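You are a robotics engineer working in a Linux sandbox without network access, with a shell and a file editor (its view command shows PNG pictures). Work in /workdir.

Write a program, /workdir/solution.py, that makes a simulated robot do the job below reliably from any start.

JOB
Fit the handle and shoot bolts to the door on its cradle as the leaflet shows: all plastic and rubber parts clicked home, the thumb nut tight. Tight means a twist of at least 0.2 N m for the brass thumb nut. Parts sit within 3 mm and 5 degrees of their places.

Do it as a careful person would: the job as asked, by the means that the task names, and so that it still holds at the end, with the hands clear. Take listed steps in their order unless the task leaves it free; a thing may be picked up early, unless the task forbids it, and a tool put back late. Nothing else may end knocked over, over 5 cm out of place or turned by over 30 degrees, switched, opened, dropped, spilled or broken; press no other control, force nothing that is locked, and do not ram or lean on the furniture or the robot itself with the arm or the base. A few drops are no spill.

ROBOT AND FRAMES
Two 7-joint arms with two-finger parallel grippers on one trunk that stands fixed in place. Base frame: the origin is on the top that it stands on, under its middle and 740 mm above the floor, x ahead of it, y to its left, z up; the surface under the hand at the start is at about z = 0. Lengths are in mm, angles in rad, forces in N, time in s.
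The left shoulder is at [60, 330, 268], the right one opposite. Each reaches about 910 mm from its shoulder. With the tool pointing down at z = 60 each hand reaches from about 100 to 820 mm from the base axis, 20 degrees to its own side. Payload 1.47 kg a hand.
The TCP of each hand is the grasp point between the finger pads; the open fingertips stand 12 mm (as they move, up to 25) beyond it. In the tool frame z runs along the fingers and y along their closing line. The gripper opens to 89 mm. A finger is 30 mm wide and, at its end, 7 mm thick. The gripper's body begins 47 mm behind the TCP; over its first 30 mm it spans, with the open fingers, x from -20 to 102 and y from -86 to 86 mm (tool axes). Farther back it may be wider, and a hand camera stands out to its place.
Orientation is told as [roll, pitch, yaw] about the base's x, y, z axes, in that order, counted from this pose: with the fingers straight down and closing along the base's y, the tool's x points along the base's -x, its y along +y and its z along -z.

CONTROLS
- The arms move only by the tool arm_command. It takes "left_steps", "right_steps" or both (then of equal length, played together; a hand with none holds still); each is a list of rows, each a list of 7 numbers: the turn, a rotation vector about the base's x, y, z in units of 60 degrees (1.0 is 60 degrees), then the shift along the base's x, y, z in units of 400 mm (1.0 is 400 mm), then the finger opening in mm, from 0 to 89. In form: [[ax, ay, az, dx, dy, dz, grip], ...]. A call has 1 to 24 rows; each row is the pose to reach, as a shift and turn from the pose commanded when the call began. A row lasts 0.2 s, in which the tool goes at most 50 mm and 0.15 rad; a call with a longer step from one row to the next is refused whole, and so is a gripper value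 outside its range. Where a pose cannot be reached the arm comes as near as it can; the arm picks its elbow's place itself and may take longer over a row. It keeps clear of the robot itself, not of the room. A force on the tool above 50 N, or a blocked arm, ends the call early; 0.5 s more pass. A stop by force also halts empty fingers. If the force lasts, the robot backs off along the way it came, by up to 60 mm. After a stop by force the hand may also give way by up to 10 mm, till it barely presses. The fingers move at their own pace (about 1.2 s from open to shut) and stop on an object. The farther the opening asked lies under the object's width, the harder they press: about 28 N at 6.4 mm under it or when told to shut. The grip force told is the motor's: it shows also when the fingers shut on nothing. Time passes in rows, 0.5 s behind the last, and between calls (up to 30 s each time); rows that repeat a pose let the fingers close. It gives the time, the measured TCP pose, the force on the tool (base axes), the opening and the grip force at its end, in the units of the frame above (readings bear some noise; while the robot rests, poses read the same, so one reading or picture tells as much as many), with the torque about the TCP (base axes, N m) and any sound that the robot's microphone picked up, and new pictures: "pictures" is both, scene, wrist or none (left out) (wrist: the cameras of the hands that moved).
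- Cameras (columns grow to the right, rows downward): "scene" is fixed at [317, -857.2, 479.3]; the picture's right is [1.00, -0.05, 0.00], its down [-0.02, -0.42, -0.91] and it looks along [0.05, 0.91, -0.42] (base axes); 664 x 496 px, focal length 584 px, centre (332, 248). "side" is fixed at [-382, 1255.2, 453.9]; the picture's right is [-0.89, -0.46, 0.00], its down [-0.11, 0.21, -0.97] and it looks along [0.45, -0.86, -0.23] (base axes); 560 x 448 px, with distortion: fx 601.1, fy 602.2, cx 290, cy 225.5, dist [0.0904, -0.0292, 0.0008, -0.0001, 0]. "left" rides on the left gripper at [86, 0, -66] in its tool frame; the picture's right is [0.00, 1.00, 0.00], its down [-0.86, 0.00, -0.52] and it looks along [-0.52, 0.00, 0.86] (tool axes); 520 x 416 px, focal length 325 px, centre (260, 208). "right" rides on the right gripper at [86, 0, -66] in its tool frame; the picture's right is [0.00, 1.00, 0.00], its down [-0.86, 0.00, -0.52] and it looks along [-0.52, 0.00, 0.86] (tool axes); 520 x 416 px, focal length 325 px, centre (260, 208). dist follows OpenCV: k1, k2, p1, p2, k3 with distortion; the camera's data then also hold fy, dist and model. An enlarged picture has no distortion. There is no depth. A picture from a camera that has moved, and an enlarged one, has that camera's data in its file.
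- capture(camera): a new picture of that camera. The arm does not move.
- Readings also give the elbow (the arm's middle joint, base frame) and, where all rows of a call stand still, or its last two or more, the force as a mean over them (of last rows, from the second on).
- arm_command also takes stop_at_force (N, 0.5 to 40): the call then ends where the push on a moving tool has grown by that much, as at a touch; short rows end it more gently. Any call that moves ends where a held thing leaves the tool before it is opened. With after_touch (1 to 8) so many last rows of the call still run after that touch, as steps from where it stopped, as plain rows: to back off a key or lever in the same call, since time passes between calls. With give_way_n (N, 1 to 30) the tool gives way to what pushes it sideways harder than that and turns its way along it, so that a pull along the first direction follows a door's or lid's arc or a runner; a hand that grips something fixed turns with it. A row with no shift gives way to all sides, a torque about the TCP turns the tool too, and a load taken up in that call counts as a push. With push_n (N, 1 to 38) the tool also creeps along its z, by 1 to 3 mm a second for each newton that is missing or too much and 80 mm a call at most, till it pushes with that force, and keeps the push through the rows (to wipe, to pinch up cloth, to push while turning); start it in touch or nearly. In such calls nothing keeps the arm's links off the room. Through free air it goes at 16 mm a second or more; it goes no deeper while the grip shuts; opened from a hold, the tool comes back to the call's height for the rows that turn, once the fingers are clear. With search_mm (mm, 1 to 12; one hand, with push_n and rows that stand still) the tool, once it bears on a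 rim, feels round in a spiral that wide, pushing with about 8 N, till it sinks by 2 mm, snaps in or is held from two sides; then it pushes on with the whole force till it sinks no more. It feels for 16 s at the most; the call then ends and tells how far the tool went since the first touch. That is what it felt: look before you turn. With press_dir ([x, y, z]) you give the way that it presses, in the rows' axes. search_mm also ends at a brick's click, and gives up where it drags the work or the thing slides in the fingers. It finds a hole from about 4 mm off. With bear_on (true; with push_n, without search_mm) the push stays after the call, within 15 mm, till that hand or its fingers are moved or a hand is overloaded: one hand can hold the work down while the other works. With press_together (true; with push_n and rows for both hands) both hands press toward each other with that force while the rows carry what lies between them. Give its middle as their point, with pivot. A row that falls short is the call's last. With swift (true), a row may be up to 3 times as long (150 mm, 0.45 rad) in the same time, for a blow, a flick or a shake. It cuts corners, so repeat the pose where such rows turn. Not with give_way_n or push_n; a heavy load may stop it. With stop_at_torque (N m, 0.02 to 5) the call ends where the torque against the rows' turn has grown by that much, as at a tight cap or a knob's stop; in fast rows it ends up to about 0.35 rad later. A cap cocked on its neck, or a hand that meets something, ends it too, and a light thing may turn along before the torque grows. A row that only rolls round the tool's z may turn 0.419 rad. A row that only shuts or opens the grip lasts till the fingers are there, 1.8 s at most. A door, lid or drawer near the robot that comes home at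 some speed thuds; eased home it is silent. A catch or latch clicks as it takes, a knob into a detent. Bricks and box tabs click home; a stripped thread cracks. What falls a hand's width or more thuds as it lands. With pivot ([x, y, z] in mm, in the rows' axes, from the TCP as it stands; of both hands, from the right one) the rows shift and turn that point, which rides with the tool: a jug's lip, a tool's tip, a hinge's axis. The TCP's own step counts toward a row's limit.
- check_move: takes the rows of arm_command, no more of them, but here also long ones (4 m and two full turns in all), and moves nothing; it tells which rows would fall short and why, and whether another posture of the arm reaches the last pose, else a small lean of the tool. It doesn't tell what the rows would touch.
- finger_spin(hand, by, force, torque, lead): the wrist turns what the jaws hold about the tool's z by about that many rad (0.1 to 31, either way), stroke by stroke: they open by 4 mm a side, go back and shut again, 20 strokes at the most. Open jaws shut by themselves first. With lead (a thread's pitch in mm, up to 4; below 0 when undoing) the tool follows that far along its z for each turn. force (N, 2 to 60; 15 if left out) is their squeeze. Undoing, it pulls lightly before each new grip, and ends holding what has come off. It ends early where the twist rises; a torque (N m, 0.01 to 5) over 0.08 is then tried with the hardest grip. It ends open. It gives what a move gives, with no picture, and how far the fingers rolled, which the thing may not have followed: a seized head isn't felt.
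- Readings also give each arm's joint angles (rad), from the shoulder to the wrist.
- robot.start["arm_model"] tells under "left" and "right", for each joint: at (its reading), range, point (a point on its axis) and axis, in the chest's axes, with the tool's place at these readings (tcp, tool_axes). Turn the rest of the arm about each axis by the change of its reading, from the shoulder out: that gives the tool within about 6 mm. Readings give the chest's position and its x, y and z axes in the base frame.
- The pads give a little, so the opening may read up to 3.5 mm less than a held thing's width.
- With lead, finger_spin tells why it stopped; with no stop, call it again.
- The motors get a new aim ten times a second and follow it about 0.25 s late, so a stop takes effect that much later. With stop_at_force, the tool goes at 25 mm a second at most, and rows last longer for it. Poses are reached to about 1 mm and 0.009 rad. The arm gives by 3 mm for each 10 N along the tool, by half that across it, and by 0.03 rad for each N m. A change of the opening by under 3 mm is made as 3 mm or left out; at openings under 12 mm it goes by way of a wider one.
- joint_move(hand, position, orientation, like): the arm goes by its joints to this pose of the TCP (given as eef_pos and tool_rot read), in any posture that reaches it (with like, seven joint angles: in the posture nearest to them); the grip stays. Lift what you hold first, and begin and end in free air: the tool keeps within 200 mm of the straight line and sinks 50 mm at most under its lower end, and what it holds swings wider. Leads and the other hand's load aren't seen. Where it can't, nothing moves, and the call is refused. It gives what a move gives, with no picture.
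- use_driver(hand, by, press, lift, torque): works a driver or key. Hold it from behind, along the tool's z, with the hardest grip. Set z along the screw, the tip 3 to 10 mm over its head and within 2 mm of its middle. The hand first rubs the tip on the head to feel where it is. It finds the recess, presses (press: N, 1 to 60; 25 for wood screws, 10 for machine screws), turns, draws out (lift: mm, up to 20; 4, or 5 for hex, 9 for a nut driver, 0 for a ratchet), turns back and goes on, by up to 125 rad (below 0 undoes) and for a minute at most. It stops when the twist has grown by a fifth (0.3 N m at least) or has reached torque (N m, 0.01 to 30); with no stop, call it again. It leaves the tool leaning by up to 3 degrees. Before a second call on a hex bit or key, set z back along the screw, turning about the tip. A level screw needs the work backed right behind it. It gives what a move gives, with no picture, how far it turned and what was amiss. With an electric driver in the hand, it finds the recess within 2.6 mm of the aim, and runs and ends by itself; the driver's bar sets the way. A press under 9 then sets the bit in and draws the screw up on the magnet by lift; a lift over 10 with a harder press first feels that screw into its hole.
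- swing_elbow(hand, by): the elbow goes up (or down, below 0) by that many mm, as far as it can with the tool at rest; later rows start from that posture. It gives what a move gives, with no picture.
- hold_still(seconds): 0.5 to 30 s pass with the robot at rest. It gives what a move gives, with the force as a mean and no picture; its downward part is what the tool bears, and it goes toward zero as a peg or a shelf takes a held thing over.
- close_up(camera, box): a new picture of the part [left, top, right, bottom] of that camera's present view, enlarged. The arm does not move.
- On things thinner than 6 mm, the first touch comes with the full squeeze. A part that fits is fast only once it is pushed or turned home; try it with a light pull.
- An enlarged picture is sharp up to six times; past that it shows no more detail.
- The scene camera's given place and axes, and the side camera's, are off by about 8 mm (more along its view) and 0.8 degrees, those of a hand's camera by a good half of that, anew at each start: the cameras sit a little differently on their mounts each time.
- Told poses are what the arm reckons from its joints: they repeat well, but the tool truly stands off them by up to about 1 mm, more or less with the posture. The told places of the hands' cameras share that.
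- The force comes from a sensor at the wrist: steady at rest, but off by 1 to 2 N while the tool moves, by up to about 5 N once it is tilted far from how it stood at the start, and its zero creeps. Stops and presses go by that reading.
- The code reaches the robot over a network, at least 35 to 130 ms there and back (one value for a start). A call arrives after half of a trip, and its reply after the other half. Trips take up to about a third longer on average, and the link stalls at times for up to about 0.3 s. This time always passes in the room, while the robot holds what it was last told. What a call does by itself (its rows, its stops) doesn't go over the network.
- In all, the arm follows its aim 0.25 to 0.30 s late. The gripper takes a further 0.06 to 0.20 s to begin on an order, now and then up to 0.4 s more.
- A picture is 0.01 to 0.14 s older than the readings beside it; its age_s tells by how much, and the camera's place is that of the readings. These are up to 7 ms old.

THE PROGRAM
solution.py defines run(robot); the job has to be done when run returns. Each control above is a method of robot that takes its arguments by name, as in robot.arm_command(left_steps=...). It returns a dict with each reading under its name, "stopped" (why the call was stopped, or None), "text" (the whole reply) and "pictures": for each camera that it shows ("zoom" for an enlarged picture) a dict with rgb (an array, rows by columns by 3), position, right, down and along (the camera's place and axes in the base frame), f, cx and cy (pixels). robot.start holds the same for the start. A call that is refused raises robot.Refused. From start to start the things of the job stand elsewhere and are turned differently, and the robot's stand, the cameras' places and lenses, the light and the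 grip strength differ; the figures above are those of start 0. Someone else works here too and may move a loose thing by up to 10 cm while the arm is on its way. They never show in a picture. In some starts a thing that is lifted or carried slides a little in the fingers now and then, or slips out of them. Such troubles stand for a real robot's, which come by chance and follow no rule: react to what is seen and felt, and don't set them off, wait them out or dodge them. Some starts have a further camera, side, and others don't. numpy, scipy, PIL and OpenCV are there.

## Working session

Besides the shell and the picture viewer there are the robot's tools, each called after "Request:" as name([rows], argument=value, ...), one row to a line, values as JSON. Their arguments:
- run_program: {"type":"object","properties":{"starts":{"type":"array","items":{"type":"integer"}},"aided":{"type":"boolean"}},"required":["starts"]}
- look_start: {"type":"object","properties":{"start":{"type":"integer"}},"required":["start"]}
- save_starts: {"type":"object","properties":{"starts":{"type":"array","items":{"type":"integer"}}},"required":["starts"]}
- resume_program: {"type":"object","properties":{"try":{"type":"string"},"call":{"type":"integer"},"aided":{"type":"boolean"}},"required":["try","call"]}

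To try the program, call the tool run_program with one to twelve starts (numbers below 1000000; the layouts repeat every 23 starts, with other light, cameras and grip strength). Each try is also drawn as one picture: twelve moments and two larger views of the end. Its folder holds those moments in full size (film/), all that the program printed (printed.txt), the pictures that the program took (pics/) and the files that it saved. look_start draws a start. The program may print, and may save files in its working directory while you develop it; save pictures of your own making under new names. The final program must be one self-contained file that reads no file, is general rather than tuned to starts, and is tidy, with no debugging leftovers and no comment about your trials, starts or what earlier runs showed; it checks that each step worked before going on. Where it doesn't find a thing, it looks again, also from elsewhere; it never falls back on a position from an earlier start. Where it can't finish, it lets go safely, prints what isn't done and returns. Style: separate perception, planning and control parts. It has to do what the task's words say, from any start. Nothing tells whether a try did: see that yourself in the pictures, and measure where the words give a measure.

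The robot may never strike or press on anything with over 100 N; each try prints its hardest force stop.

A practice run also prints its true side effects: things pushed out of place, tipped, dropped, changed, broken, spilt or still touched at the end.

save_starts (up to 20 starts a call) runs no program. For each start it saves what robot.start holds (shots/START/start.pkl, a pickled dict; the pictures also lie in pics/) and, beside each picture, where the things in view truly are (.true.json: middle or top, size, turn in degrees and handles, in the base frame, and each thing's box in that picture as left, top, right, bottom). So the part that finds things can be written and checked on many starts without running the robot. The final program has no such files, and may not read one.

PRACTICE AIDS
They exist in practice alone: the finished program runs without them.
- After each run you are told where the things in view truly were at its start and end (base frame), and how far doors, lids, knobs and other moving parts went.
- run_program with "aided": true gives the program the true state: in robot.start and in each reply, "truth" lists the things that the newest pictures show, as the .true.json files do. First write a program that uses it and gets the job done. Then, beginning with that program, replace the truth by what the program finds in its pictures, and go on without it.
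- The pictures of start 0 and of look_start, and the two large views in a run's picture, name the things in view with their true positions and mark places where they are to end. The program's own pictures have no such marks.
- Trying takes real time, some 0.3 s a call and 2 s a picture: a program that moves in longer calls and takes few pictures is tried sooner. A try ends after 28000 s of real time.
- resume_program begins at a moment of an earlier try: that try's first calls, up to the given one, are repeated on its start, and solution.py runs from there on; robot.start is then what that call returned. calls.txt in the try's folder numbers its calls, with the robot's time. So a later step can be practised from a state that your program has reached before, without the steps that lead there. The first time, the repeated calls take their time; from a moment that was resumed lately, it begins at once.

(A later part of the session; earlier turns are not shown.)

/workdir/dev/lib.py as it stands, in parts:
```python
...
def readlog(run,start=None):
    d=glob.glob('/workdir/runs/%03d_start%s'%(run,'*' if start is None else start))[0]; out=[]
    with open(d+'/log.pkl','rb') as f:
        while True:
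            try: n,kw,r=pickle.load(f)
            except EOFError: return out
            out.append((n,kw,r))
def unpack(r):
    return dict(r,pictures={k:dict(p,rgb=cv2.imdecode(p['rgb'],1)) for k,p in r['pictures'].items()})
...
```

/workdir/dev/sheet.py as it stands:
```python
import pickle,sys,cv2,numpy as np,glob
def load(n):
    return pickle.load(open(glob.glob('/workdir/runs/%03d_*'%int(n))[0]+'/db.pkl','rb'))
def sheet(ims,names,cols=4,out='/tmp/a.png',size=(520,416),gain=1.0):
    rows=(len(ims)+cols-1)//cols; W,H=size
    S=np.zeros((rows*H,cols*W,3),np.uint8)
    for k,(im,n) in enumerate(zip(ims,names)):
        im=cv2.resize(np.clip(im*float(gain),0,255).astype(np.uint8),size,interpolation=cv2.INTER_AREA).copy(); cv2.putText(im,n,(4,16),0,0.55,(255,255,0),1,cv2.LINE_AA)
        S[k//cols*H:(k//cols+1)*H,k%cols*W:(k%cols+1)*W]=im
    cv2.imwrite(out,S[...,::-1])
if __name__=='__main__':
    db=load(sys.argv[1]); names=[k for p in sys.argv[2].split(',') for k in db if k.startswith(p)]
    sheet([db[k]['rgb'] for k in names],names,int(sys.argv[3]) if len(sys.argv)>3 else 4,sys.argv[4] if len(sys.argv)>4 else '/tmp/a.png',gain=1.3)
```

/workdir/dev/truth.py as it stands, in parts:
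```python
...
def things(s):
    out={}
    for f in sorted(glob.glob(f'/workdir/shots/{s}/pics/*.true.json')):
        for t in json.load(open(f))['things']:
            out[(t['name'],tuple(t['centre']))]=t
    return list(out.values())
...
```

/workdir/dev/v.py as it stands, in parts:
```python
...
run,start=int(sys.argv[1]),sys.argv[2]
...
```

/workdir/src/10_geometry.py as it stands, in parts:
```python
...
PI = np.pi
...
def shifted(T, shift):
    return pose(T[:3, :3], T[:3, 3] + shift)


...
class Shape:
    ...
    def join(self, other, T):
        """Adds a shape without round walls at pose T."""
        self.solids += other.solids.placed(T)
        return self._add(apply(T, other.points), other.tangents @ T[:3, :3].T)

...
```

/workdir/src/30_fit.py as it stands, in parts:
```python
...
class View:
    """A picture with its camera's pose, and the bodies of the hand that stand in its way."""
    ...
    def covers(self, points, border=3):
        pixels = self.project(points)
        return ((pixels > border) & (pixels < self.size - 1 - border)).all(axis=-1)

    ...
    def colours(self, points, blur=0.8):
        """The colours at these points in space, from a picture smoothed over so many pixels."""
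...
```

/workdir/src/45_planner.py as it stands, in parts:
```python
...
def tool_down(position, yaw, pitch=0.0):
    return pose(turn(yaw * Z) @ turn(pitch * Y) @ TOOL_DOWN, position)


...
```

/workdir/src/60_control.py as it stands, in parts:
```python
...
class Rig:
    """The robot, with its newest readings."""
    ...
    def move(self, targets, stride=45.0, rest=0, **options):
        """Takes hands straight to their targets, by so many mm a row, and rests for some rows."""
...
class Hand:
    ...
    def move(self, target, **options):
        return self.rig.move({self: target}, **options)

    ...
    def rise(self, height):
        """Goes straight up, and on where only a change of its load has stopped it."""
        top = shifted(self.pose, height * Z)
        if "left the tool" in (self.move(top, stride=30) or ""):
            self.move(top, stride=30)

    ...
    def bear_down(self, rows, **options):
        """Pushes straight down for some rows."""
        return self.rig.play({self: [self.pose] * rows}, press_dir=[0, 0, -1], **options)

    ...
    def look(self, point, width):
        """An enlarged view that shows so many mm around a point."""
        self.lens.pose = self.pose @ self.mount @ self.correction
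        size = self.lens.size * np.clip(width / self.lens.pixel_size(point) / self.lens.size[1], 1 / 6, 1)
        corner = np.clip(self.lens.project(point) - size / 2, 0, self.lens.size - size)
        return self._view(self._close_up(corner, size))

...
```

View /tmp/a.png

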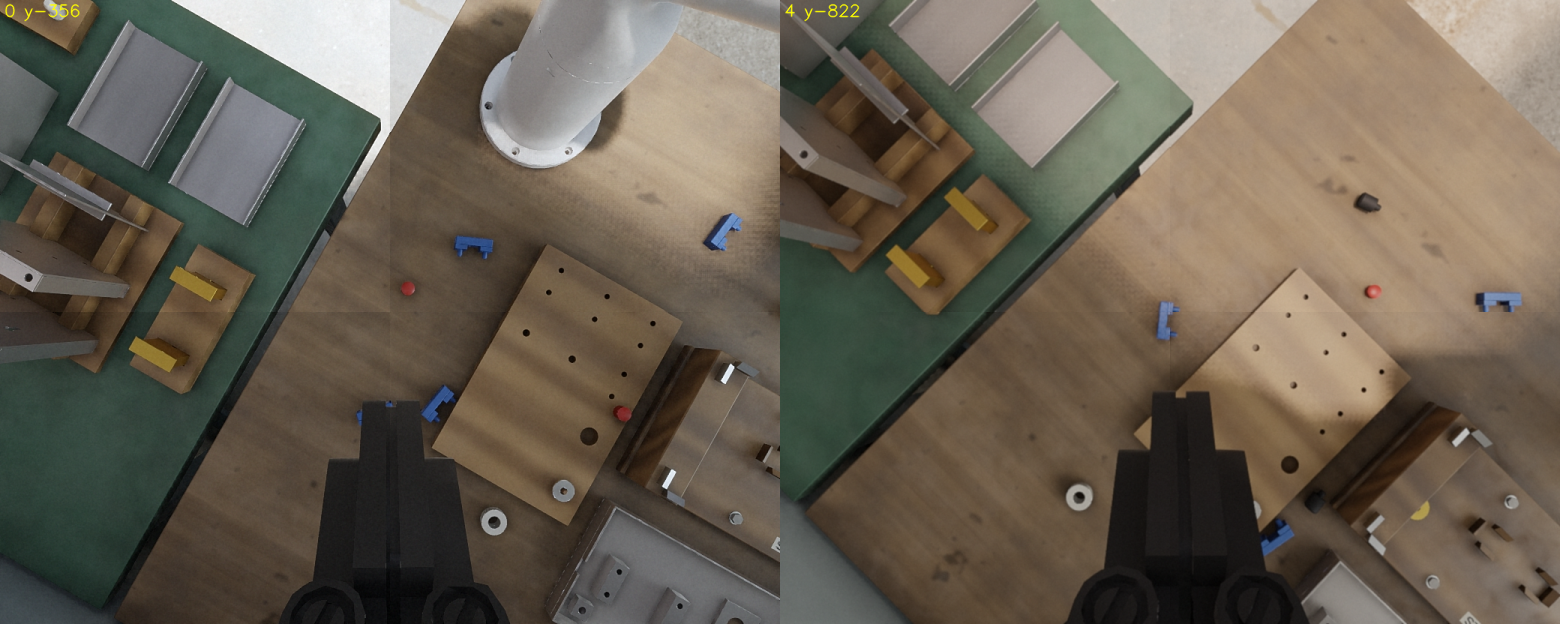

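```bash
cd /workdir/dev && python - <<'EOF'
from lib import *
ims=[];names=[]
for run,st,cy in((21,0,125),(21,4,-375),(19,1,None),(19,6,None),(19,7,None),(19,16,None)):
    L=readlog(run,st); best=None
    if cy is None:
        from truth import things
        w=[t for t in things(st) if 'washer' in t['name']][0]['centre']; cy=round((w[1]+255-25)/50)*50+25
    for i,(n,kw,r) in enumerate(L[:140]):
        if isinstance(r,dict) and 'zoom' in (r.get('pictures') or {}):
            p=r['pictures']['zoom']
            if abs(p['f']-650)<25 and p['position'][2]>450 and (best is None or p['position'][1]<best[0]-5): best=(p['position'][1],i)
    i=best[1]; P=[unpack(L[i+k][2])['pictures']['zoom'] for k in range(4)]; t=[p['rgb'] for p in P]
    v=View(dict(P[0],rgb=np.vstack([np.hstack(t[:2]),np.hstack(t[2:])])),'r')
    xs,ys=np.mgrid[0:800:2,-1100:-400:2]; pts=np.dstack([xs,ys+cy,0*xs]).astype(float)
    im=np.where(v.covers(pts)[...,None],v.colours(pts),0).astype(np.uint8).copy()
    for g in range(0,400,50): im[g,::3]=255
    for g in range(0,350,50): im[::3,g]=255
    ims.append(im); names.append('%d %s'%(st,(v.eye-(0,cy,0)).round().astype(int).tolist()))
sheet(ims,names,3,'/tmp/a.png',(437,500),0.8)
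EOF
```

```text
(no output)
```

View /tmp/a.png

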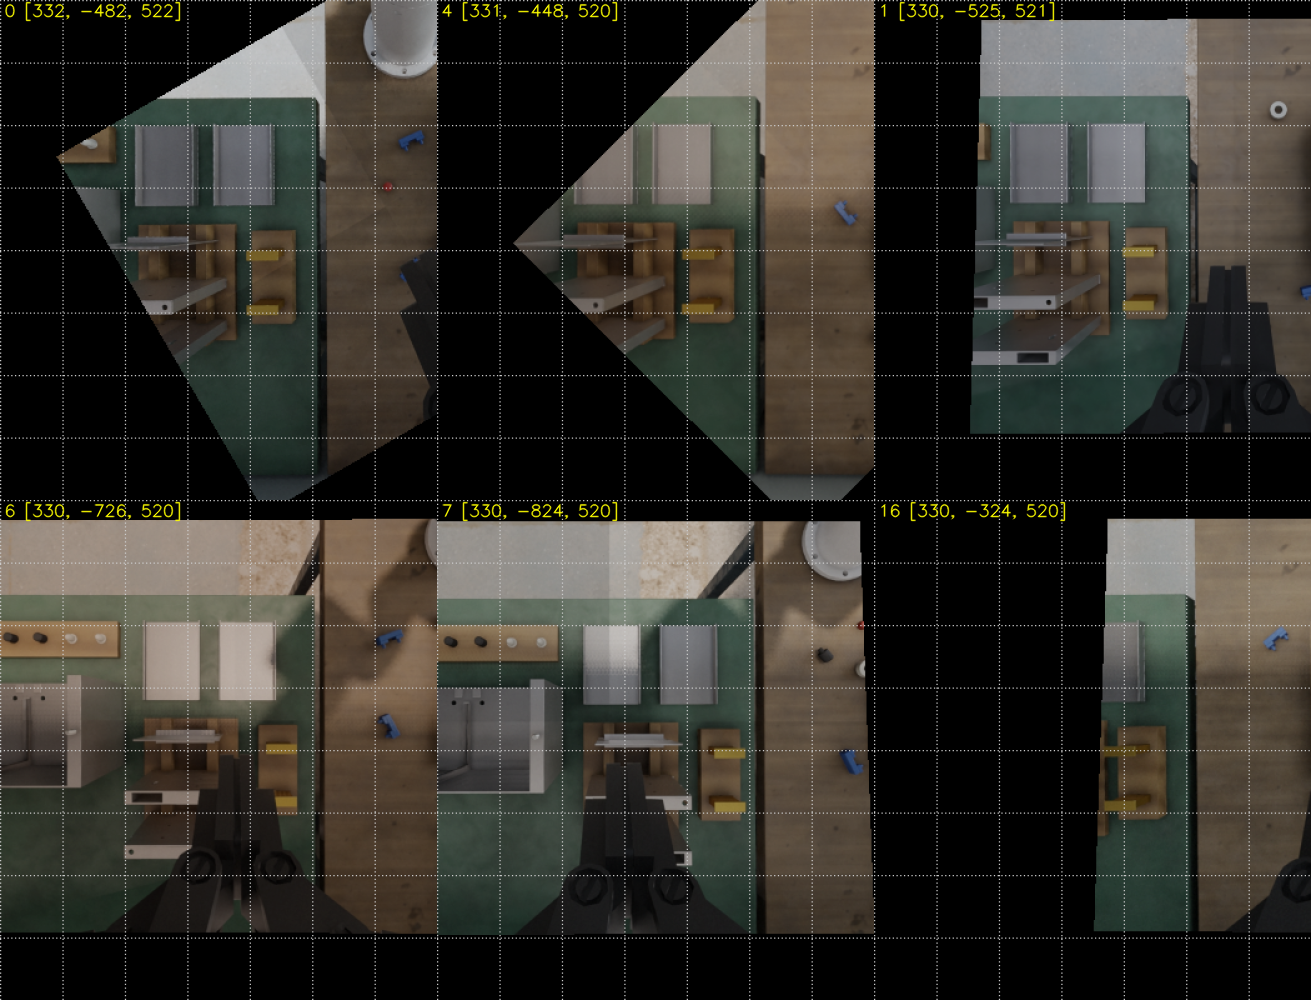

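```bash
cd /workdir && python dev/v.py 21 4 355 394 2 | cut -c1-230; python dev/v.py 21 0 296 345 1 | cut -c1-200; python dev/v.py 21 4 420 462 1 | cut -c1-420 | grep -i "wrist\|leant" | head -3
```

```text
#229 t355.4 arm_c  r 277.8,-118.5,129.1 -0.237,-0.047,-1.363 F-0.1,-0.6,-0.3 g11.9/28
#230 t356.6 arm_c  r 277.0,-137.8,137.9 -0.185,-0.121,-1.653 F0.0,-0.5,-0.9 g11.9/28
#231 t357.9 arm_c  r 273.4,-156.7,144.3 -0.115,-0.176,-1.962 F-0.1,-0.6,-0.4 g11.9/28
#232 t359.1 arm_c  r 271.8,-175.5,150.2 -0.031,-0.203,-2.269 F-0.2,-0.5,-0.7 g11.9/28
#233 t360.3 arm_c  r 268.9,-194.1,155.4 0.064,-0.189,-2.594 F0.0,-0.7,-0.7 g11.9/28
#234 t361.5 arm_c  r 263.6,-212.9,158.1 0.14,-0.15,-2.899 F0.2,-0.4,-0.5 g11.9/28
#235 t362.8 arm_c  r 260.9,-230.1,161.9 0.201,-0.08,3.077 F-0.3,-0.4,-0.6 g11.9/28
#236 t364.0 arm_c  r 256.9,-249.1,163.1 0.225,0.016,2.775 F-0.1,-0.3,-0.5 g11.9/28
#237 t365.2 arm_c  r 251.3,-265.4,163.4 0.22,0.114,2.473 F0.0,-0.4,-0.5 g11.9/28
#238 t366.4 arm_c  r 247.5,-284.0,164.7 0.175,0.206,2.159 F0.1,-0.6,-0.7 g11.9/28
#239 t367.7 arm_c  r 243.3,-299.8,163.7 0.091,0.277,1.841 F0.0,-0.5,-0.5 g11.9/28
#240 t368.7 arm_c  r 238.4,-313.2,162.2 0.0,0.309,1.571 F0.0,-0.6,-0.4 g11.9/28
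#241 t369.5 arm_c  r 238.4,-313.1,133.8 -0.005,0.318,1.571 F0.0,-0.6,-0.3 g11.9/28
  > pose_in_hand Fit([238.1 -374.3 108.6 y90.2 t0.4] s0.76 n98) f059 share (0.79) misfit 1.0
  > fit Fit([259.7 -374.5 66.3 y-179.8 t0.3] s0.70 n218) f060 share (0.95) misfit 1.0
  seat shift [0.94 0.07 0.  ]
#243 t370.7 arm_c  r 240.6,-313.4,132.9 0.0,0.311,1.564 F0.0,-0.7,-0.4 g11.9/28
#244 t373.2 arm_c {'stop_at_force': 3} r 240.4,-313.9,99.0 0.001,0.313,1.572 F0.0,-0.6,-0.3 g11.9/28
#245 t374.4 arm_c  r 240.4,-313.9,99.0 0.001,0.311,1.572 F-0.1,-0.6,0.4 g21.2/0
#246 t375.4 arm_c  r 239.8,-314.3,153.9 0.0,0.311,1.572 F0.1,-0.7,0.2 g21.2/0
  > best_fit Fit([239.9 -374.6 70.1 y89.9 t0.1] s0.68 n190) f061 share (0.85) misfit 0.6
375 == inspect shoot bolt@[239.9 -374.6 70.1 y89.9 t0.1]
#248 t377.6 joint  r 227.2,-291.6,265.6 0.001,0.251,0.787 F-0.1,-0.6,0.0 g21.2/0
  > pose_from_one Fit([203.4 -414.4 54.0 y90.0 t0.1] s0.67 n178) f062 share (0.00) misfit 56.5
#250 t382.0 joint  r 313.2,-281.3,252.0 -0.001,-0.049,-3.138 F-0.2,-0.2,0.1 g21.2/0
  > pose_from_two Fit([203.7 -413.2 53.2 y90.0 t4.5] s0.69 n219) f063 f064 share (0.00 0.00) misfit 1.7
  < journey (inf None None) 0.1s
382 == make_room shoot bolt@[203.7 -413.2 53.2 y90.0 t4.5] (B[238.8 -374.7 70.2 y90.0 t0.0])
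382 == inspect shoot bolt@[203.7 -413.2 53.2 y90.0 t4.5]
#252 t387.9 joint  r 188.9,-309.8,248.9 0.0,0.248,-0.525 F-0.3,-0.7,0.2 g21.2/0
  > pose_from_one Fit([195.8 -438.5 54.0 y89.8 t0.1] s0.41 n247) f065 share (0.01) misfit 26.5
#254 t393.3 joint  r 218.0,-328.1,248.7 -0.005,0.248,2.614 F-0.2,-0.4,0.1 g21.2/0
  > pose_from_two Fit([210.4 -241.1 59.5 y-90.0 t17.0] s0.59 n422) f066 f067 share (0.39 0.92) misfit 220.4
  < journey (inf None None) 0.1s
393 == make_room shoot bolt@[210.4 -241.1 59.5 y-90.0 t17.0] (B[238.8 -374.7 70.2 y90.0 t0.0])
393 == shove shoot bolt@[210.4 -241.1 59.5 y-90.0 t17.0]
393   < shove None 0.0s
393   < shove False 0.1s
393 no way was found to take the shoot bolt
393 == inspect shoot bolt@[214.0 -84.1 17.0 y6.7 t0.1]
#191 t296.1 arm_c {'press_dir': [0, 0, -1], 'push_n': 8, 'search_mm': 3} l 238.5,190.4,95.5 -0.005,0.005,1.571 F0.6,1.0,0.6 g12.0/27 STOP 3 (left hand): it sank and bears again, or is held from two si
  > best_fit Fit([240.0 124.8 70.2 y90.3 t0.2] s0.69 n220) f062 share (0.86) misfit 2.6
299 == inspect shoot bolt@[240.0 124.8 70.2 y90.3 t0.2]
  > pose_from_one Fit([245.5 127.4 52.0 y90.3 t0.3] s0.73 n109) f063 share (0.94) misfit 19.3
  > pose_from_two Fit([239.3 123.3 71.5 y90.2 t5.7] s0.67 n446) f064 f065 share (0.80 0.81) misfit 21.5
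  > fit Fit([259.4 123.8 66.4 y-179.3 t0.4] s0.64 n724) f066 f067 share (0.72 0.65) misfit 0.7
  seat shift [-0.37 -0.51  0.  ]
307 done: put a shoot bolt on its pin
307 == fit_part shoot bolt B[279.8 124.2 70.2 y-90.4 t0.0]
307 == inspect shoot bolt@[299.3 434.2 16.9 y-0.1 t0.0]
  > pose_from_one Fit([299.8 434.1 16.9 y0.4 t0.1] s0.70 n251) f068 share (0.79) misfit 1.7
  < journey (1.44 Grip(l [361.9 434.5 40.3 y-179.6 t179.9] w12/28 room7.8 hold[62.0, -0.0, 5.9]) Grip(l [279.3 62.2 97.7 y89.6 t180.0] w12/21 room1.9 hold[62.0, 0.0, 5.9] -> [279.8 124.2 78.0 y-90.4 t
  > fit Fit([300.2 434.3 20.7 y0.0 t179.9] s0.76 n185) f069 share (1.00) misfit 1.1
  > pose_in_hand Fit([279.2 121.9 108.5 y-90.6 t179.0] s0.74 n144) f070 share (0.95) misfit 6.0
  < placement Grip(l [280.1 64.6 100.7 y89.6 t179.0] w12/21 room5.0 hold[60.0, -0.7, 2.9]) 0.0s
  > pose_in_hand Fit([279.2 123.6 110.2 y-90.1 t179.9] s0.76 n133) f071 share (0.95) misfit 0.8
  > fit Fit([258.8 122.6 66.4 y-178.7 t0.4] s0.69 n299) f072 share (0.82) misfit 2.4
  seat shift [-0.96 -1.13  0.  ]
#218 t337.0 arm_c {'stop_at_force': 3} l 278.8,62.8,98.6 0.0,-0.019,-1.583 F0.2,0.0,-0.4 g12.0/27 STOP 9 (left hand): F
  > best_fit Fit([279.6 121.9 74.0 y-90.7 t179.9] s0.76 n174) f073 share (0.96) misfit 1.5
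339 == inspect shoot bolt@[279.6 121.9 74.0 y-90.7 t179.9]
```

```bash
cd /workdir && python dev/v.py 21 0 339 455 1 | grep -v journey | cut -c1-150 | head -70; cd dev; python - <<'EOF'
from lib import *
import glob
fs=[glob.glob('/workdir/runs/021_start4/f%03d*'%k)[0] for k in (59,61,62,63,64,67)]+[glob.glob('/workdir/runs/021_start0/f%03d*'%k)[0] for k in (64,65,70,71,73,75)]
sheet([cv2.imread(f)[...,::-1] for f in fs],[f.split('/')[-1][:14] for f in fs],4,'/tmp/a.png',(416,333),0.8)
EOF
```

```text
  > best_fit Fit([279.6 121.9 74.0 y-90.7 t179.9] s0.76 n174) f073 share (0.96) misfit 1.5
339 == inspect shoot bolt@[279.6 121.9 74.0 y-90.7 t179.9]
  > pose_from_one Fit([285.5 124.3 52.0 y-89.9 t0.2] s0.72 n110) f074 share (0.88) misfit 19.6
  > pose_from_two Fit([279.7 123.4 74.5 y-90.6 t177.5] s0.71 n474) f075 f076 share (0.84 0.92) misfit 27.9
  > fit Fit([259.7 123.6 66.3 y-179.2 t0.4] s0.63 n687) f077 f078 share (0.61 0.78) misfit 0.8
  seat shift [-0.14 -0.29  0.  ]
  > fit Fit([279.5 122.3 70.6 y-90.8 t2.1] s0.72 n238) f079 share (1.00) misfit 1.9
  > pose_in_hand Fit([278.8 124.9 107.4 y-90.1 t1.3] s0.74 n135) f080 share (0.97) misfit 3.2
  < placement Grip(l [279.6 62.3 99.1 y89.5 t179.1] w12/21 room3.3 hold[62.3, 0.3, -0.7]) 0.0s
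  > pose_in_hand Fit([279.6 124.7 107.0 y-90.6 t0.6] s0.75 n135) f081 share (0.95) misfit 2.3
  > fit Fit([259.2 122.7 66.4 y-179.1 t0.4] s0.72 n292) f082 share (0.81) misfit 1.9
  seat shift [-0.59 -1.13  0.  ]
  > best_fit Fit([280.2 121.6 70.2 y-90.6 t0.2] s0.82 n225) f083 share (0.97) misfit 1.8
373 == inspect shoot bolt@[280.2 121.6 70.2 y-90.6 t0.2]
  > pose_from_one Fit([286.3 123.9 52.0 y-89.8 t0.1] s0.72 n114) f084 share (0.87) misfit 19.4
  > pose_from_two Fit([280.2 123.2 71.0 y-90.4 t2.9] s0.72 n473) f085 f086 share (0.83 0.93) misfit 27.8
  > fit Fit([260.0 123.5 66.4 y-179.6 t0.4] s0.62 n680) f087 f088 share (0.59 0.81) misfit 0.8
  seat shift [ 0.24 -0.55  0.  ]
  > fit Fit([280.1 122.0 71.0 y-90.5 t2.6] s0.75 n171) f089 share (0.91) misfit 2.0
  > pose_in_hand Fit([278.7 125.0 104.9 y-90.0 t1.0] s0.77 n145) f090 share (0.98) misfit 4.8
  < placement Grip(l [280.2 62.7 101.2 y89.5 t179.0] w12/21 room5.3 hold[61.9, 0.8, 1.3]) 0.0s
  > pose_in_hand Fit([279.7 123.7 107.0 y-90.0 t0.4] s0.77 n143) f091 share (0.94) misfit 0.6
  > fit Fit([259.2 122.7 66.4 y-179.0 t0.4] s0.68 n290) f092 share (0.83) misfit 2.0
  seat shift [-0.64 -1.17  0.  ]
#266 t406.4 arm_c {'stop_at_force': 3} l 279.3,61.5,98.5 0.002,-0.019,-1.583 F0.4,-0.1,-0.8 g12.0/28 STOP 9 (left hand): F
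  > best_fit Fit([279.9 122.7 70.2 y-90.5 t0.1] s0.78 n232) f093 share (0.96) misfit 0.8
409 == inspect shoot bolt@[279.9 122.7 70.2 y-90.5 t0.1]
  > pose_from_one Fit([285.9 125.3 52.0 y-89.8 t0.2] s0.77 n108) f094 share (0.89) misfit 20.3
  > pose_from_two Fit([279.6 123.9 71.4 y-90.4 t5.6] s0.71 n479) f095 f096 share (0.81 0.90) misfit 28.4
  > fit Fit([259.9 124.0 66.4 y-179.3 t0.4] s0.62 n676) f097 f098 share (0.55 0.81) misfit 0.4
  seat shift [0.07 0.08 0.  ]
  > fit Fit([280.0 122.6 75.2 y-90.5 t174.4] s0.71 n234) f099 share (0.92) misfit 1.6
  > pose_in_hand Fit([279.6 124.4 107.5 y-90.5 t178.4] s0.80 n141) f100 share (0.98) misfit 7.4
  < placement Grip(l [279.5 63.0 104.2 y89.5 t178.6] w12/21 room8.3 hold[61.8, -0.2, -0.5]) 0.0s
  > pose_in_hand Fit([280.0 124.2 110.0 y-90.4 t179.7] s0.79 n152) f101 share (0.97) misfit 0.9
  > fit Fit([259.2 122.7 66.4 y-178.9 t0.4] s0.68 n293) f102 share (0.82) misfit 2.0
  seat shift [-0.62 -1.06  0.  ]
  > best_fit Fit([280.2 123.3 74.0 y-90.3 t179.6] s0.77 n218) f103 share (0.97) misfit 1.8
443 == inspect shoot bolt@[280.2 123.3 74.0 y-90.3 t179.6]
  > pose_from_one Fit([285.8 126.9 52.0 y-90.2 t0.1] s0.76 n112) f104 share (0.92) misfit 19.4
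  > pose_from_two Fit([280.1 125.1 74.2 y-90.2 t178.5] s0.72 n465) f105 f106 share (0.81 0.90) misfit 20.0
  > fit Fit([260.0 123.7 66.4 y-179.5 t0.4] s0.55 n678) f107 f108 share (0.67 0.77) misfit 0.6
  seat shift [ 0.16 -0.29  0.  ]
454 done: put a shoot bolt on its pin
454 == fit_part clip B[239.8 124.1 74.0 y-0.3 t0.0] 
454 == inspect clip@[292.7 -356.6 -0.0 y0.0 t0.1]
```

View /tmp/a.png

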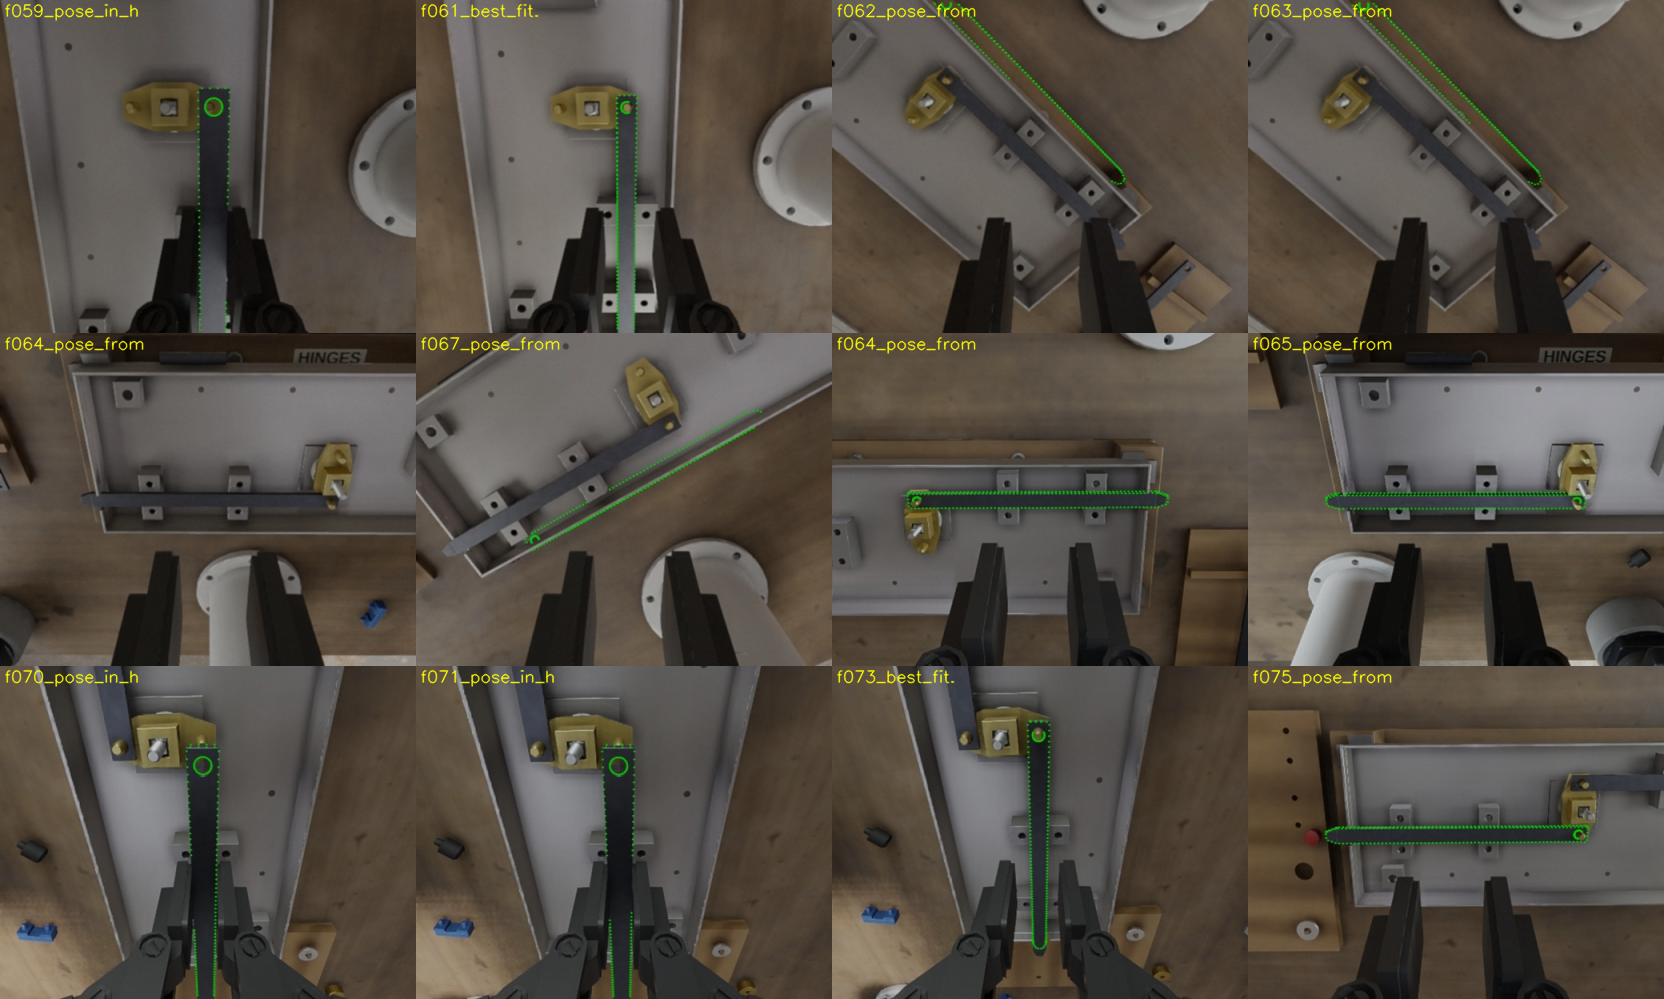

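```bash
cd /workdir && python dev/v.py 21 0 1367 1540 0 | sed -e "s/{'hardest.*//" -e "s/'hardest.*//" -e "s/'stop_at_force'/saf/" -e "s/'press_dir': \[0, 0, -1\], //" | cut -c1-200; python dev/v.py 21 4 291 302 2 | cut -c1-160; ls runs/021_start4 | grep -v "^f[0-9]"; sed -n 80,110p dev/lib.py; python - <<'EOF'
import sys; sys.path.insert(0,'/workdir/dev')
from lib import *
L=readlog(21,0)
print(L[659][2]['text'][:1500])
EOF
```

```text
1373   < inspect False 1.9s
  < journey (14.32 Grip(r [239.6 -162.3 43.4 y153.9 t154.9] w16/32 room0.6 hold[-0.0, 1.7, 11.1]) Grip(r [290.7 -186.3 40.0 y150.0 t115.0] w16/25 room1.9 hold[0.0, 1.7, 11.1] -> [272.0 -175.5 18.1 y60
#761 t1393.7 arm_c {saf: 3} r 292.6,-186.8,42.9 0.007,1.147,-0.517 F-0.2,0.1,1.2 g15.2/28 STOP 6 (right hand): F 
#763 t1411.9 arm_c {saf: 3} r 291.9,-183.8,41.7 -0.014,1.152,-0.511 F-0.4,-0.1,1.6 g15.2/27 STOP 1 (right hand): F 
  < journey (1.28 Grip(r [273.0 -172.8 48.2 y165.0 t179.8] w16/32 room8.4 hold[0.0, 2.0, 1.5]) Grip(r [317.6 -25.7 93.7 y179.7 t180.0] w16/25 room4.0 hold[-0.0, 2.0, 1.5] -> [319.6 -25.7 66.5 y89.7 t0
#779 t1430.7 arm_c {saf: 3} r 317.8,-24.6,98.4 -0.012,-0.004,-0.007 F-0.1,-0.2,1.0 g15.2/27 STOP 7 (right hand): F 
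#780 t1436.8 arm_c {'push_n': 8, 'search_mm': 3} r 319.7,-24.8,92.7 -0.007,-0.007,-0.007 F0.3,0.6,1.1 g16.0/28 STOP 3 (right hand): it sank and bears again, or is held from two sides {'the right tool 
#781 t1437.9 arm_c {saf: 3} r 319.6,-24.7,92.7 -0.007,-0.005,-0.007 F0.2,0.3,0.8 g16.0/28 STOP 1 (right hand): F 
#788 t1447.3 arm_c {'push_n': 37, 'give_way_n': 2} r 323.5,-24.4,106.0 0.005,-0.002,0.0 F-0.7,-1.4,34.8 g0.0/22  {'heard': 'snap', 
1450 done: click a buffer home
  < journey (17.19 Grip(r [120.8 13.1 30.0 y139.6 t154.9] w16/32 room1.3 hold[0.0, -1.1, 0.4]) Grip(r [436.0 26.2 31.0 y-90.0 t155.0] w16/25 room2.3 hold[-0.0, -1.1, 0.4] -> [436.0 15.0 8.9 y180.0 t90
  < journey (9.63 Grip(l [437.1 37.9 28.6 y-89.9 t115.2] w16/32 room4.4 hold[-0.0, 9.6, -0.3]) Grip(l [306.7 259.9 89.5 y-135.3 t155.0] w16/21 room5.0 hold[-0.0, 9.6, -0.3] -> [321.2 274.3 66.5 y134.7
#825 t1507.2 arm_c {saf: 3} l 308.1,259.2,93.3 -0.005,-0.44,0.782 F0.6,0.0,-0.4 g15.6/28 STOP 7 (left hand): F 
#826 t1510.0 arm_c {'push_n': 8, 'search_mm': 3} l 306.9,260.0,88.3 -0.005,-0.454,0.799 F0.5,-0.8,1.1 g15.6/28 STOP 3 (left hand): it sank and bears again, or is held from two sides {'the left tool we
#827 t1511.0 arm_c {saf: 3} l 307.0,260.0,88.3 -0.005,-0.454,0.798 F0.4,-0.4,0.4 g15.6/28 STOP 1 (left hand): F 
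#834 t1520.9 arm_c {'push_n': 37, 'give_way_n': 2} l 323.7,273.6,105.3 -0.005,-0.007,1.051 F-1.9,1.9,34.9 g0.0/22  {'heard': 'snap', 
1523 done: click a buffer home
1530 All steps are done.
#178 t293.3 joint  r 129.1,-213.5,90.3 -0.002,-0.441,-1.313 F0.0,-0.8,0.2 g15.1/0
#179 t294.5 arm_c  r 129.1,-213.6,90.2 -0.002,-0.443,-1.313 F-0.1,-0.6,0.2 g34.5/0
  > fit Fit([132.2 -224.2 0.0 y-75.3 t0.3] s0.64 n379) f047 share (1.00) misfit 1.3
#181 t297.6 arm_c {'stop_at_force': 5} r 130.0,-215.2,35.2 -0.002,-0.443,-1.313 F0.2,-0.2,0.2 g34.5/0
#182 t299.1 arm_c  r 130.0,-215.2,35.2 0.002,-0.442,-1.316 F0.1,-0.6,0.3 g0.0/20
#183 t300.5 arm_c  r 130.0,-215.2,35.1 0.002,-0.442,-1.316 F0.2,-0.5,0.4 g33.9/0
300 == recover right
#184 t301.3 arm_c  r 129.0,-214.9,65.5 0.004,-0.438,-1.316 F0.2,-0.1,0.3 g33.9/0
301 the fingers did not shut on the crank as they should
301 == inspect crank@[131.7 -223.0 0.0 y104.7 t0.3]
#185 joint_move REFUSED it found no way there; nothing moved
calls.txt
film
film.png
log.pkl
out.txt
pics
printed.txt
solution.py
    class End(BaseException): pass
    def __init__(s,log): s.log=log; s.start=unpack(log[0][2]); s.n=0
    def __getattr__(s,name):
        def call(**kw):
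            s.n+=1
            if s.n>=len(s.log): raise s.End('end of log')
            n,k,r=s.log[s.n]
            if n!=name: raise s.End('call %d: %s but log has %s'%(s.n,name,n))
            if isinstance(r,str): raise s.Refused(r)
            return unpack(r)
        return call
def survey(run,start):
    log=readlog(run,start); rp=Replay(log); rig=Rig(rp); out=[]
    while rp.n+1<len(log):
        n,kw,r=log[rp.n+1]
        if n=='close_up':
            h=rig.hands[kw['camera']=='right']; v=h.overview(); v.hand=h; out.append(v)
        else:
            try: rig.call(n)
            except rp.Refused: pass
    return rig,out
time: 1088.9
left_eef_pos: [254.7, 260.6, 108.0]
left_tool_rot: [0.004, -0.124, 2.878]
left_force: [-3.8, -2.4, 36.9]
left_mean force: [-4.33, 0.54, 28.09]
left_wrist_torque: [0.02, 0.01, 0.05]
left_finger_gap: 0.0
left_gripper_force: 22.0
left_joint angles: [0.335, -0.7, -0.005, 2.978, 0.01, 0.988, 0.063]
left_elbow: [-80.0, 378.9, 526.0]
right_eef_pos: [209.9, -660.4, 329.6]
right_tool_rot: [0.0, 0.0, -0.26]
right_force: [0.1, 0.1, 0.2]
right_mean force: [0.08, 0.18, 0.16]
right_wrist_torque: [-0.02, 0.03, 0.0]
right_finger_gap: 23.2
right_gripper_force: 0.1
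right_joint angles: [-1.131, -0.394, -0.01, 2.136, -0.005, 1.4, 2.262]
right_elbow: [32.0, -272.0, 559.1]
left joints allow a turn about the tool's z of: [4.014, -3.665]
chest position: [-0.0, -0.2, 267.9]
chest axes: [[1.0, 0.0, 0.0003], [0.0, 1.0, 0.0003], [-0.0003, -0.0003, 1.0]]
hardest press of base, trunk or arm so far: 55 N
stops so far: 3
```

```bash
cd /workdir && sed -n '655,663p' runs/021_start0/calls.txt | cut -c1-200; cp solution.py /tmp/solution_21.py; cat > solution.py <<'EOF'
import numpy as np
def run(robot):
    def show(tag,r): print(tag,r['time'],r['left_eef_pos'],r['left_tool_rot'],r['left_force'],r['left_wrist_torque'],r['left_finger_gap'],r.get('heard'),(r['stopped'] or '')[:90])
    def mv(v,n=1,**k): return robot.arm_command(left_steps=[[0,0,0,*(np.array(v)*(i+1)/n/400),0] for i in range(n)],**k)
    show('start',dict(robot.start,stopped=None))
    show('press',robot.arm_command(left_steps=[[0]*7]*8,press_dir=[0,0,-1],push_n=37,give_way_n=2))
    out=np.array([195,-70,0])/207
    show('hold',robot.hold_still(seconds=1))
    for k in range(3): show('more',mv(-3*(0.25*out+[0,0,.45]),2))
    show('ease',mv(44*(0.25*out+[0,0,.5]),3))
    show('up',mv([0,0,30]))
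EOF
```

```text
655 1081.8 s arm_command
656 1082.8 s joint_move
657 1084.0 s arm_command
658 1086.7 s arm_command
659 1088.9 s arm_command
660 1089.8 s arm_command
661 1090.8 s arm_command
662 1093.1 s joint_move
663 1093.1 s close_up
```

Request:
resume_program(try="021_start0", call=658)

```text
start 0: the program ran to its end; ended at 1096 s after 7 calls; force stops 1, the hardest at 76 N; side effects: none; picture: runs/022_start0/film.png
truly, at the start (base frame, mm): door handle middle [325.0, 511.0, 43.0], turned 21.0 degrees; loft door panel middle [448.0, 110.0, 13.0], turned -90.0 degrees; bolt crank middle [226.0, 416.0, 8.0], turned -103.0 degrees; shoot bolt middle [394.0, 435.0, 19.0], turned 0.0 degrees; shoot bolt middle [394.0, 389.0, 19.0], turned 0.0 degrees; spindle washer middle [394.0, -122.0, 23.0], turned -90.0 degrees; spindle bush middle [458.0, -162.0, 7.0], turned 166.0 degrees; push-on clip middle [297.0, -106.0, 20.0], turned 164.0 degrees; door buffer middle [116.0, 16.0, 8.0], turned 140.0 degrees; push-on clip middle [294.0, -357.0, 6.0], turned -27.0 degrees; door buffer middle [616.0, -235.0, 8.0], turned 57.0 degrees; bolt guide middle [224.0, -319.0, 7.0], turned -156.0 degrees; bolt guide middle [81.0, -98.0, 7.0], turned -98.0 degrees; bolt guide middle [424.0, -320.0, 7.0], turned -133.0 degrees; bolt guide middle [382.0, -269.0, 7.0], turned -118.0 degrees; brass thumb nut middle [457.0, -234.0, 7.0], turned 94.0 degrees
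truly, at the end (base frame, mm): door handle middle [260.0, 93.0, 55.0], turned -90.0 degrees; loft door panel middle [278.0, 124.0, 65.0], turned -90.0 degrees; bolt crank middle [260.0, 125.0, 74.0], turned 85.0 degrees; shoot bolt middle [279.0, 28.0, 72.0], turned -90.0 degrees; shoot bolt middle [240.0, 221.0, 72.0], turned 90.0 degrees; spindle washer middle [387.0, -127.0, 23.0], turned -91.0 degrees; spindle bush middle [259.0, 124.0, 60.0], turned 161.0 degrees; push-on clip middle [279.0, 123.0, 80.0], turned -143.0 degrees; door buffer middle [116.0, 16.0, 8.0], turned 140.0 degrees; push-on clip middle [240.0, 126.0, 80.0], turned 23.0 degrees; door buffer middle [616.0, -235.0, 8.0], turned 57.0 degrees; bolt guide middle [279.0, 54.0, 73.0], turned -89.0 degrees; bolt guide middle [239.0, 194.0, 73.0], turned -90.0 degrees; bolt guide middle [239.0, 264.0, 75.0], turned 90.0 degrees; bolt guide middle [279.0, -16.0, 73.0], turned 90.0 degrees; brass thumb nut middle [457.0, -234.0, 7.0], turned 94.0 degrees
start 1086.7 [252.1, 259.9, 112.1] [-0.002, -0.14, 2.88] [0.0, -0.4, -0.4] [0.04, 0.0, 0.01] 0.0 None 
press 1088.9 [255.0, 260.5, 108.0] [0.003, -0.124, 2.878] [-3.8, -2.4, 36.9] [0.01, 0.02, 0.06] 0.0 None 
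hold 1090.4 [255.0, 260.5, 108.0] [0.003, -0.124, 2.878] [-3.7, -2.2, 36.8] [0.0, 0.01, 0.06] 0.0 None 
more 1091.4 [255.0, 260.5, 108.0] [0.004, -0.12, 2.878] [-4.0, -1.1, 41.2] [0.04, 0.03, 0.06] 0.0 None 
more 1092.4 [254.9, 260.5, 108.0] [0.002, -0.119, 2.878] [-3.3, -0.3, 42.8] [0.05, -0.01, 0.06] 0.0 None 
more 1093.4 [254.9, 260.5, 108.0] [0.002, -0.119, 2.878] [-4.3, 0.3, 45.6] [0.06, 0.02, 0.06] 0.0 None 
ease 1094.8 [255.7, 260.4, 108.7] [-0.003, -0.145, 2.878] [0.7, -0.5, 0.4] [0.06, 0.06, -0.01] 0.0 None stopped in row 3 (left hand): the force on the tool passed its limit at 76 N (the readings
up 1095.6 [255.8, 260.4, 138.3] [0.0, -0.14, 2.878] [0.5, -0.5, -0.6] [0.07, 0.09, 0.0] 0.0 None
```

```bash
cd /workdir && python dev/v.py 21 0 845 878 2 | sed -e "s/{'hardest.*//" -e "s/'hardest.*//" -e "s/'stop_at_force'/saf/" -e "s/'press_dir': \[0, 0, -1\], //" | cut -c1-170 | tail -22; cat > /tmp/x1.py <<'EOF'
def run(robot):
    import pickle
    st=pickle.load(open('/workdir/shots/0/start.pkl','rb'))
    class R:
        Refused=robot.Refused; start=dict(st,**{k:v for k,v in robot.start.items() if k!='pictures'})
        def __getattr__(s,n): return getattr(robot,n)
    lens=Rig(type('S',(),dict(start=st)))
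    rig=Rig(R()); h=rig.hands[0]; h.mount=lens.hands[0].mount
    def show(tag): r=rig.readings; print(tag,r['left_eef_pos'],r['left_tool_rot'],r['left_force'],r.get('heard'),(r['stopped'] or '')[:90])
    h.rise(70); T0=h.pose; P=np.array([240,264.5,78.])
    for i,(yaw,lean) in enumerate(((PI/2,-0.55),(PI/2+0.01,-0.55),(PI,-0.3))):
        cam=tool_down((0,0,0),yaw,lean)@h.mount; eye=P-190*cam[:3,2]; T=tool_down(eye-cam[:3,3],yaw,lean)
        if i==1: continue
        h.move(shifted(T,30*Z)); h.move(T); show('view')
        cv2.imwrite('v%d.png'%i,h.look(P,60).rgb[...,::-1])
    h.move(T0)
    for dx in (11,-11):
        T=shifted(T0,(dx-1.5,0,-70)); h.move(shifted(T,15*Z)); h.move(T,stride=5,stop_at_force=5)
        h.bear_down(8,push_n=37,give_way_n=2); show('press %d'%dx)
        h.rise(40); show('rise')
EOF
python - <<'EOF'
import glob
open('/workdir/solution.py','w').write(''.join(open(f).read() for f in sorted(glob.glob('/workdir/src/*.py')))+open('/tmp/x1.py').read())
EOF
```

```text
#538 t854.0 arm_c  r 240.8,195.2,137.5 0.007,-0.023,-1.579 F-0.2,0.4,0.0 g38.0/27  
#539 t856.2 arm_c {saf: 3} r 240.8,195.1,103.5 -0.003,-0.031,-1.58 F0.0,-0.8,1.0 g38.0/27  
#540 t857.2 arm_c  r 240.8,195.1,103.4 -0.003,-0.031,-1.58 F-0.2,-0.4,0.4 g46.8/0  
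#541 t858.2 arm_c  r 240.7,195.1,158.3 -0.002,-0.03,-1.579 F0.3,-0.1,0.0 g46.8/0  
  > best_fit Fit([240.5 194.2 71.6 y0.1 t0.7] s0.77 n184) f167 share (0.99) misfit 1.7
  > fit Fit([275.7 123.8 51.9 y0.0 t0.0] s0.79 n66) f168
  seat shift [ 0.88 -1.01  0.  ]
858 == press bolt guide@[240.5 194.2 71.6 y0.1 t0.7] B[239.8 194.8 70.2 y-0.3 t0.0]
858   < touch (left [240.5 194.2 108.0 y105.0 t180.0]) 0.0s
#543 t860.1 joint  r 509.1,-105.9,231.5 0.017,-0.016,-3.109 F-0.4,0.1,0.2 g46.8/0  
#544 t862.6 joint  r 464.1,-486.5,292.6 0.009,0.007,1.529 F0.0,0.7,0.0 g46.8/0  
#545 t865.1 joint  r 210.4,-660.5,330.3 -0.003,0.003,0.002 F0.1,0.2,0.2 g46.8/0  
#546 t867.0 joint  l 345.8,401.1,253.4 -0.003,0.0,-1.18 F0.3,-0.1,-0.3 g46.8/0  
#547 t868.7 joint  l 240.3,193.8,162.3 0.002,0.002,-1.306 F0.2,-0.5,0.0 g46.8/0  
#548 t870.3 arm_c  l 240.0,194.1,163.5 0.0,0.0,-1.306 F0.2,-0.4,0.1 g0.0/22  
#549 t873.1 arm_c {saf: 5} l 241.0,194.1,112.7 0.0,0.002,-1.314 F0.3,-0.2,-0.7 g0.0/22  
#550 t875.3 arm_c {'push_n': 37, 'give_way_n': 2} l 241.7,194.0,107.6 0.009,-0.003,-1.314 F-4.2,2.2,38.5 g0.0/22  {'heard': 'snap', 
#551 t876.7 arm_c {'push_n': 2, 'give_way_n': 2} l 236.7,197.3,107.8 0.0,0.005,-1.314 F2.2,-1.1,2.8 g0.0/22  
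#552 t877.7 arm_c  l 235.3,198.4,160.3 -0.003,0.01,-1.314 F0.5,-0.5,0.0 g0.0/22  
878 done: click a bolt guide home
878 == fit_part bolt guide B[240.2 264.8 70.2 y-0.3 t0.0] 
878 == inspect bolt guide@[436.3 -348.3 7.6 y0.6 t90.7]
```

Request:
resume_program(try="021_start0", call=658)

```text
start 0: the program ran to its end; ended at 1107 s after 16 calls; force stops 1, the hardest at 97 N; side effects: loft guide2 is still touched; picture: runs/023_start0/film.png
truly, at the start (base frame, mm): door handle middle [325.0, 511.0, 43.0], turned 21.0 degrees; loft door panel middle [448.0, 110.0, 13.0], turned -90.0 degrees; bolt crank middle [226.0, 416.0, 8.0], turned -103.0 degrees; shoot bolt middle [394.0, 435.0, 19.0], turned 0.0 degrees; shoot bolt middle [394.0, 389.0, 19.0], turned 0.0 degrees; spindle washer middle [394.0, -122.0, 23.0], turned -90.0 degrees; spindle bush middle [458.0, -162.0, 7.0], turned 166.0 degrees; push-on clip middle [297.0, -106.0, 20.0], turned 164.0 degrees; door buffer middle [116.0, 16.0, 8.0], turned 140.0 degrees; push-on clip middle [294.0, -357.0, 6.0], turned -27.0 degrees; door buffer middle [616.0, -235.0, 8.0], turned 57.0 degrees; bolt guide middle [224.0, -319.0, 7.0], turned -156.0 degrees; bolt guide middle [81.0, -98.0, 7.0], turned -98.0 degrees; bolt guide middle [424.0, -320.0, 7.0], turned -133.0 degrees; bolt guide middle [382.0, -269.0, 7.0], turned -118.0 degrees; brass thumb nut middle [457.0, -234.0, 7.0], turned 94.0 degrees
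truly, at the end (base frame, mm): door handle middle [260.0, 93.0, 55.0], turned -90.0 degrees; loft door panel middle [278.0, 124.0, 65.0], turned -90.0 degrees; bolt crank middle [260.0, 125.0, 74.0], turned 85.0 degrees; shoot bolt middle [279.0, 28.0, 72.0], turned -90.0 degrees; shoot bolt middle [240.0, 221.0, 72.0], turned 90.0 degrees; spindle washer middle [387.0, -127.0, 23.0], turned -91.0 degrees; spindle bush middle [259.0, 124.0, 60.0], turned 161.0 degrees; push-on clip middle [280.0, 123.0, 80.0], turned -143.0 degrees; door buffer middle [116.0, 16.0, 8.0], turned 140.0 degrees; push-on clip middle [240.0, 126.0, 80.0], turned 24.0 degrees; door buffer middle [616.0, -235.0, 8.0], turned 57.0 degrees; bolt guide middle [279.0, 54.0, 73.0], turned -89.0 degrees; bolt guide middle [239.0, 194.0, 73.0], turned -90.0 degrees; bolt guide middle [239.0, 264.0, 73.0], turned 90.0 degrees; bolt guide middle [279.0, -16.0, 73.0], turned 90.0 degrees; brass thumb nut middle [457.0, -234.0, 7.0], turned 94.0 degrees
view [238.7, 204.7, 155.3] [0.002, -0.551, 1.566] [0.5, -0.2, -0.3] None 
view [279.2, 264.1, 167.4] [-0.002, -0.302, -3.14] [0.2, -0.1, -0.7] None 
press 11 [265.2, 259.4, 106.8] [0.0, -0.143, 2.874] [-0.4, 2.3, 36.6] None 
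rise [257.1, 262.3, 128.9] [-0.005, -0.16, 2.875] [0.0, -0.2, -0.3] None 
press -11 [239.4, 261.1, 108.9] [0.002, -0.108, 2.884] [-4.1, 0.0, 38.1] None 
rise [236.7, 262.6, 108.7] [-0.002, -0.115, 2.888] [-4.3, 1.5, 19.3] snap stopped in row 2 (left hand): the force on the tool passed its limit at 97 N (the readings
```

```bash
cd /workdir/dev && python - <<'EOF'
from lib import *
fs=sorted(glob.glob('/workdir/runs/023_start0/v*.png'))+[glob.glob('/workdir/runs/021_start0/f%03d*'%k)[0] for k in (185,)]
sheet([cv2.imread(f)[...,::-1] for f in fs],[f.split('/')[-1][:14] for f in fs],3,'/tmp/a.png',(520,416),1.0)
EOF
```

```text
(no output)
```

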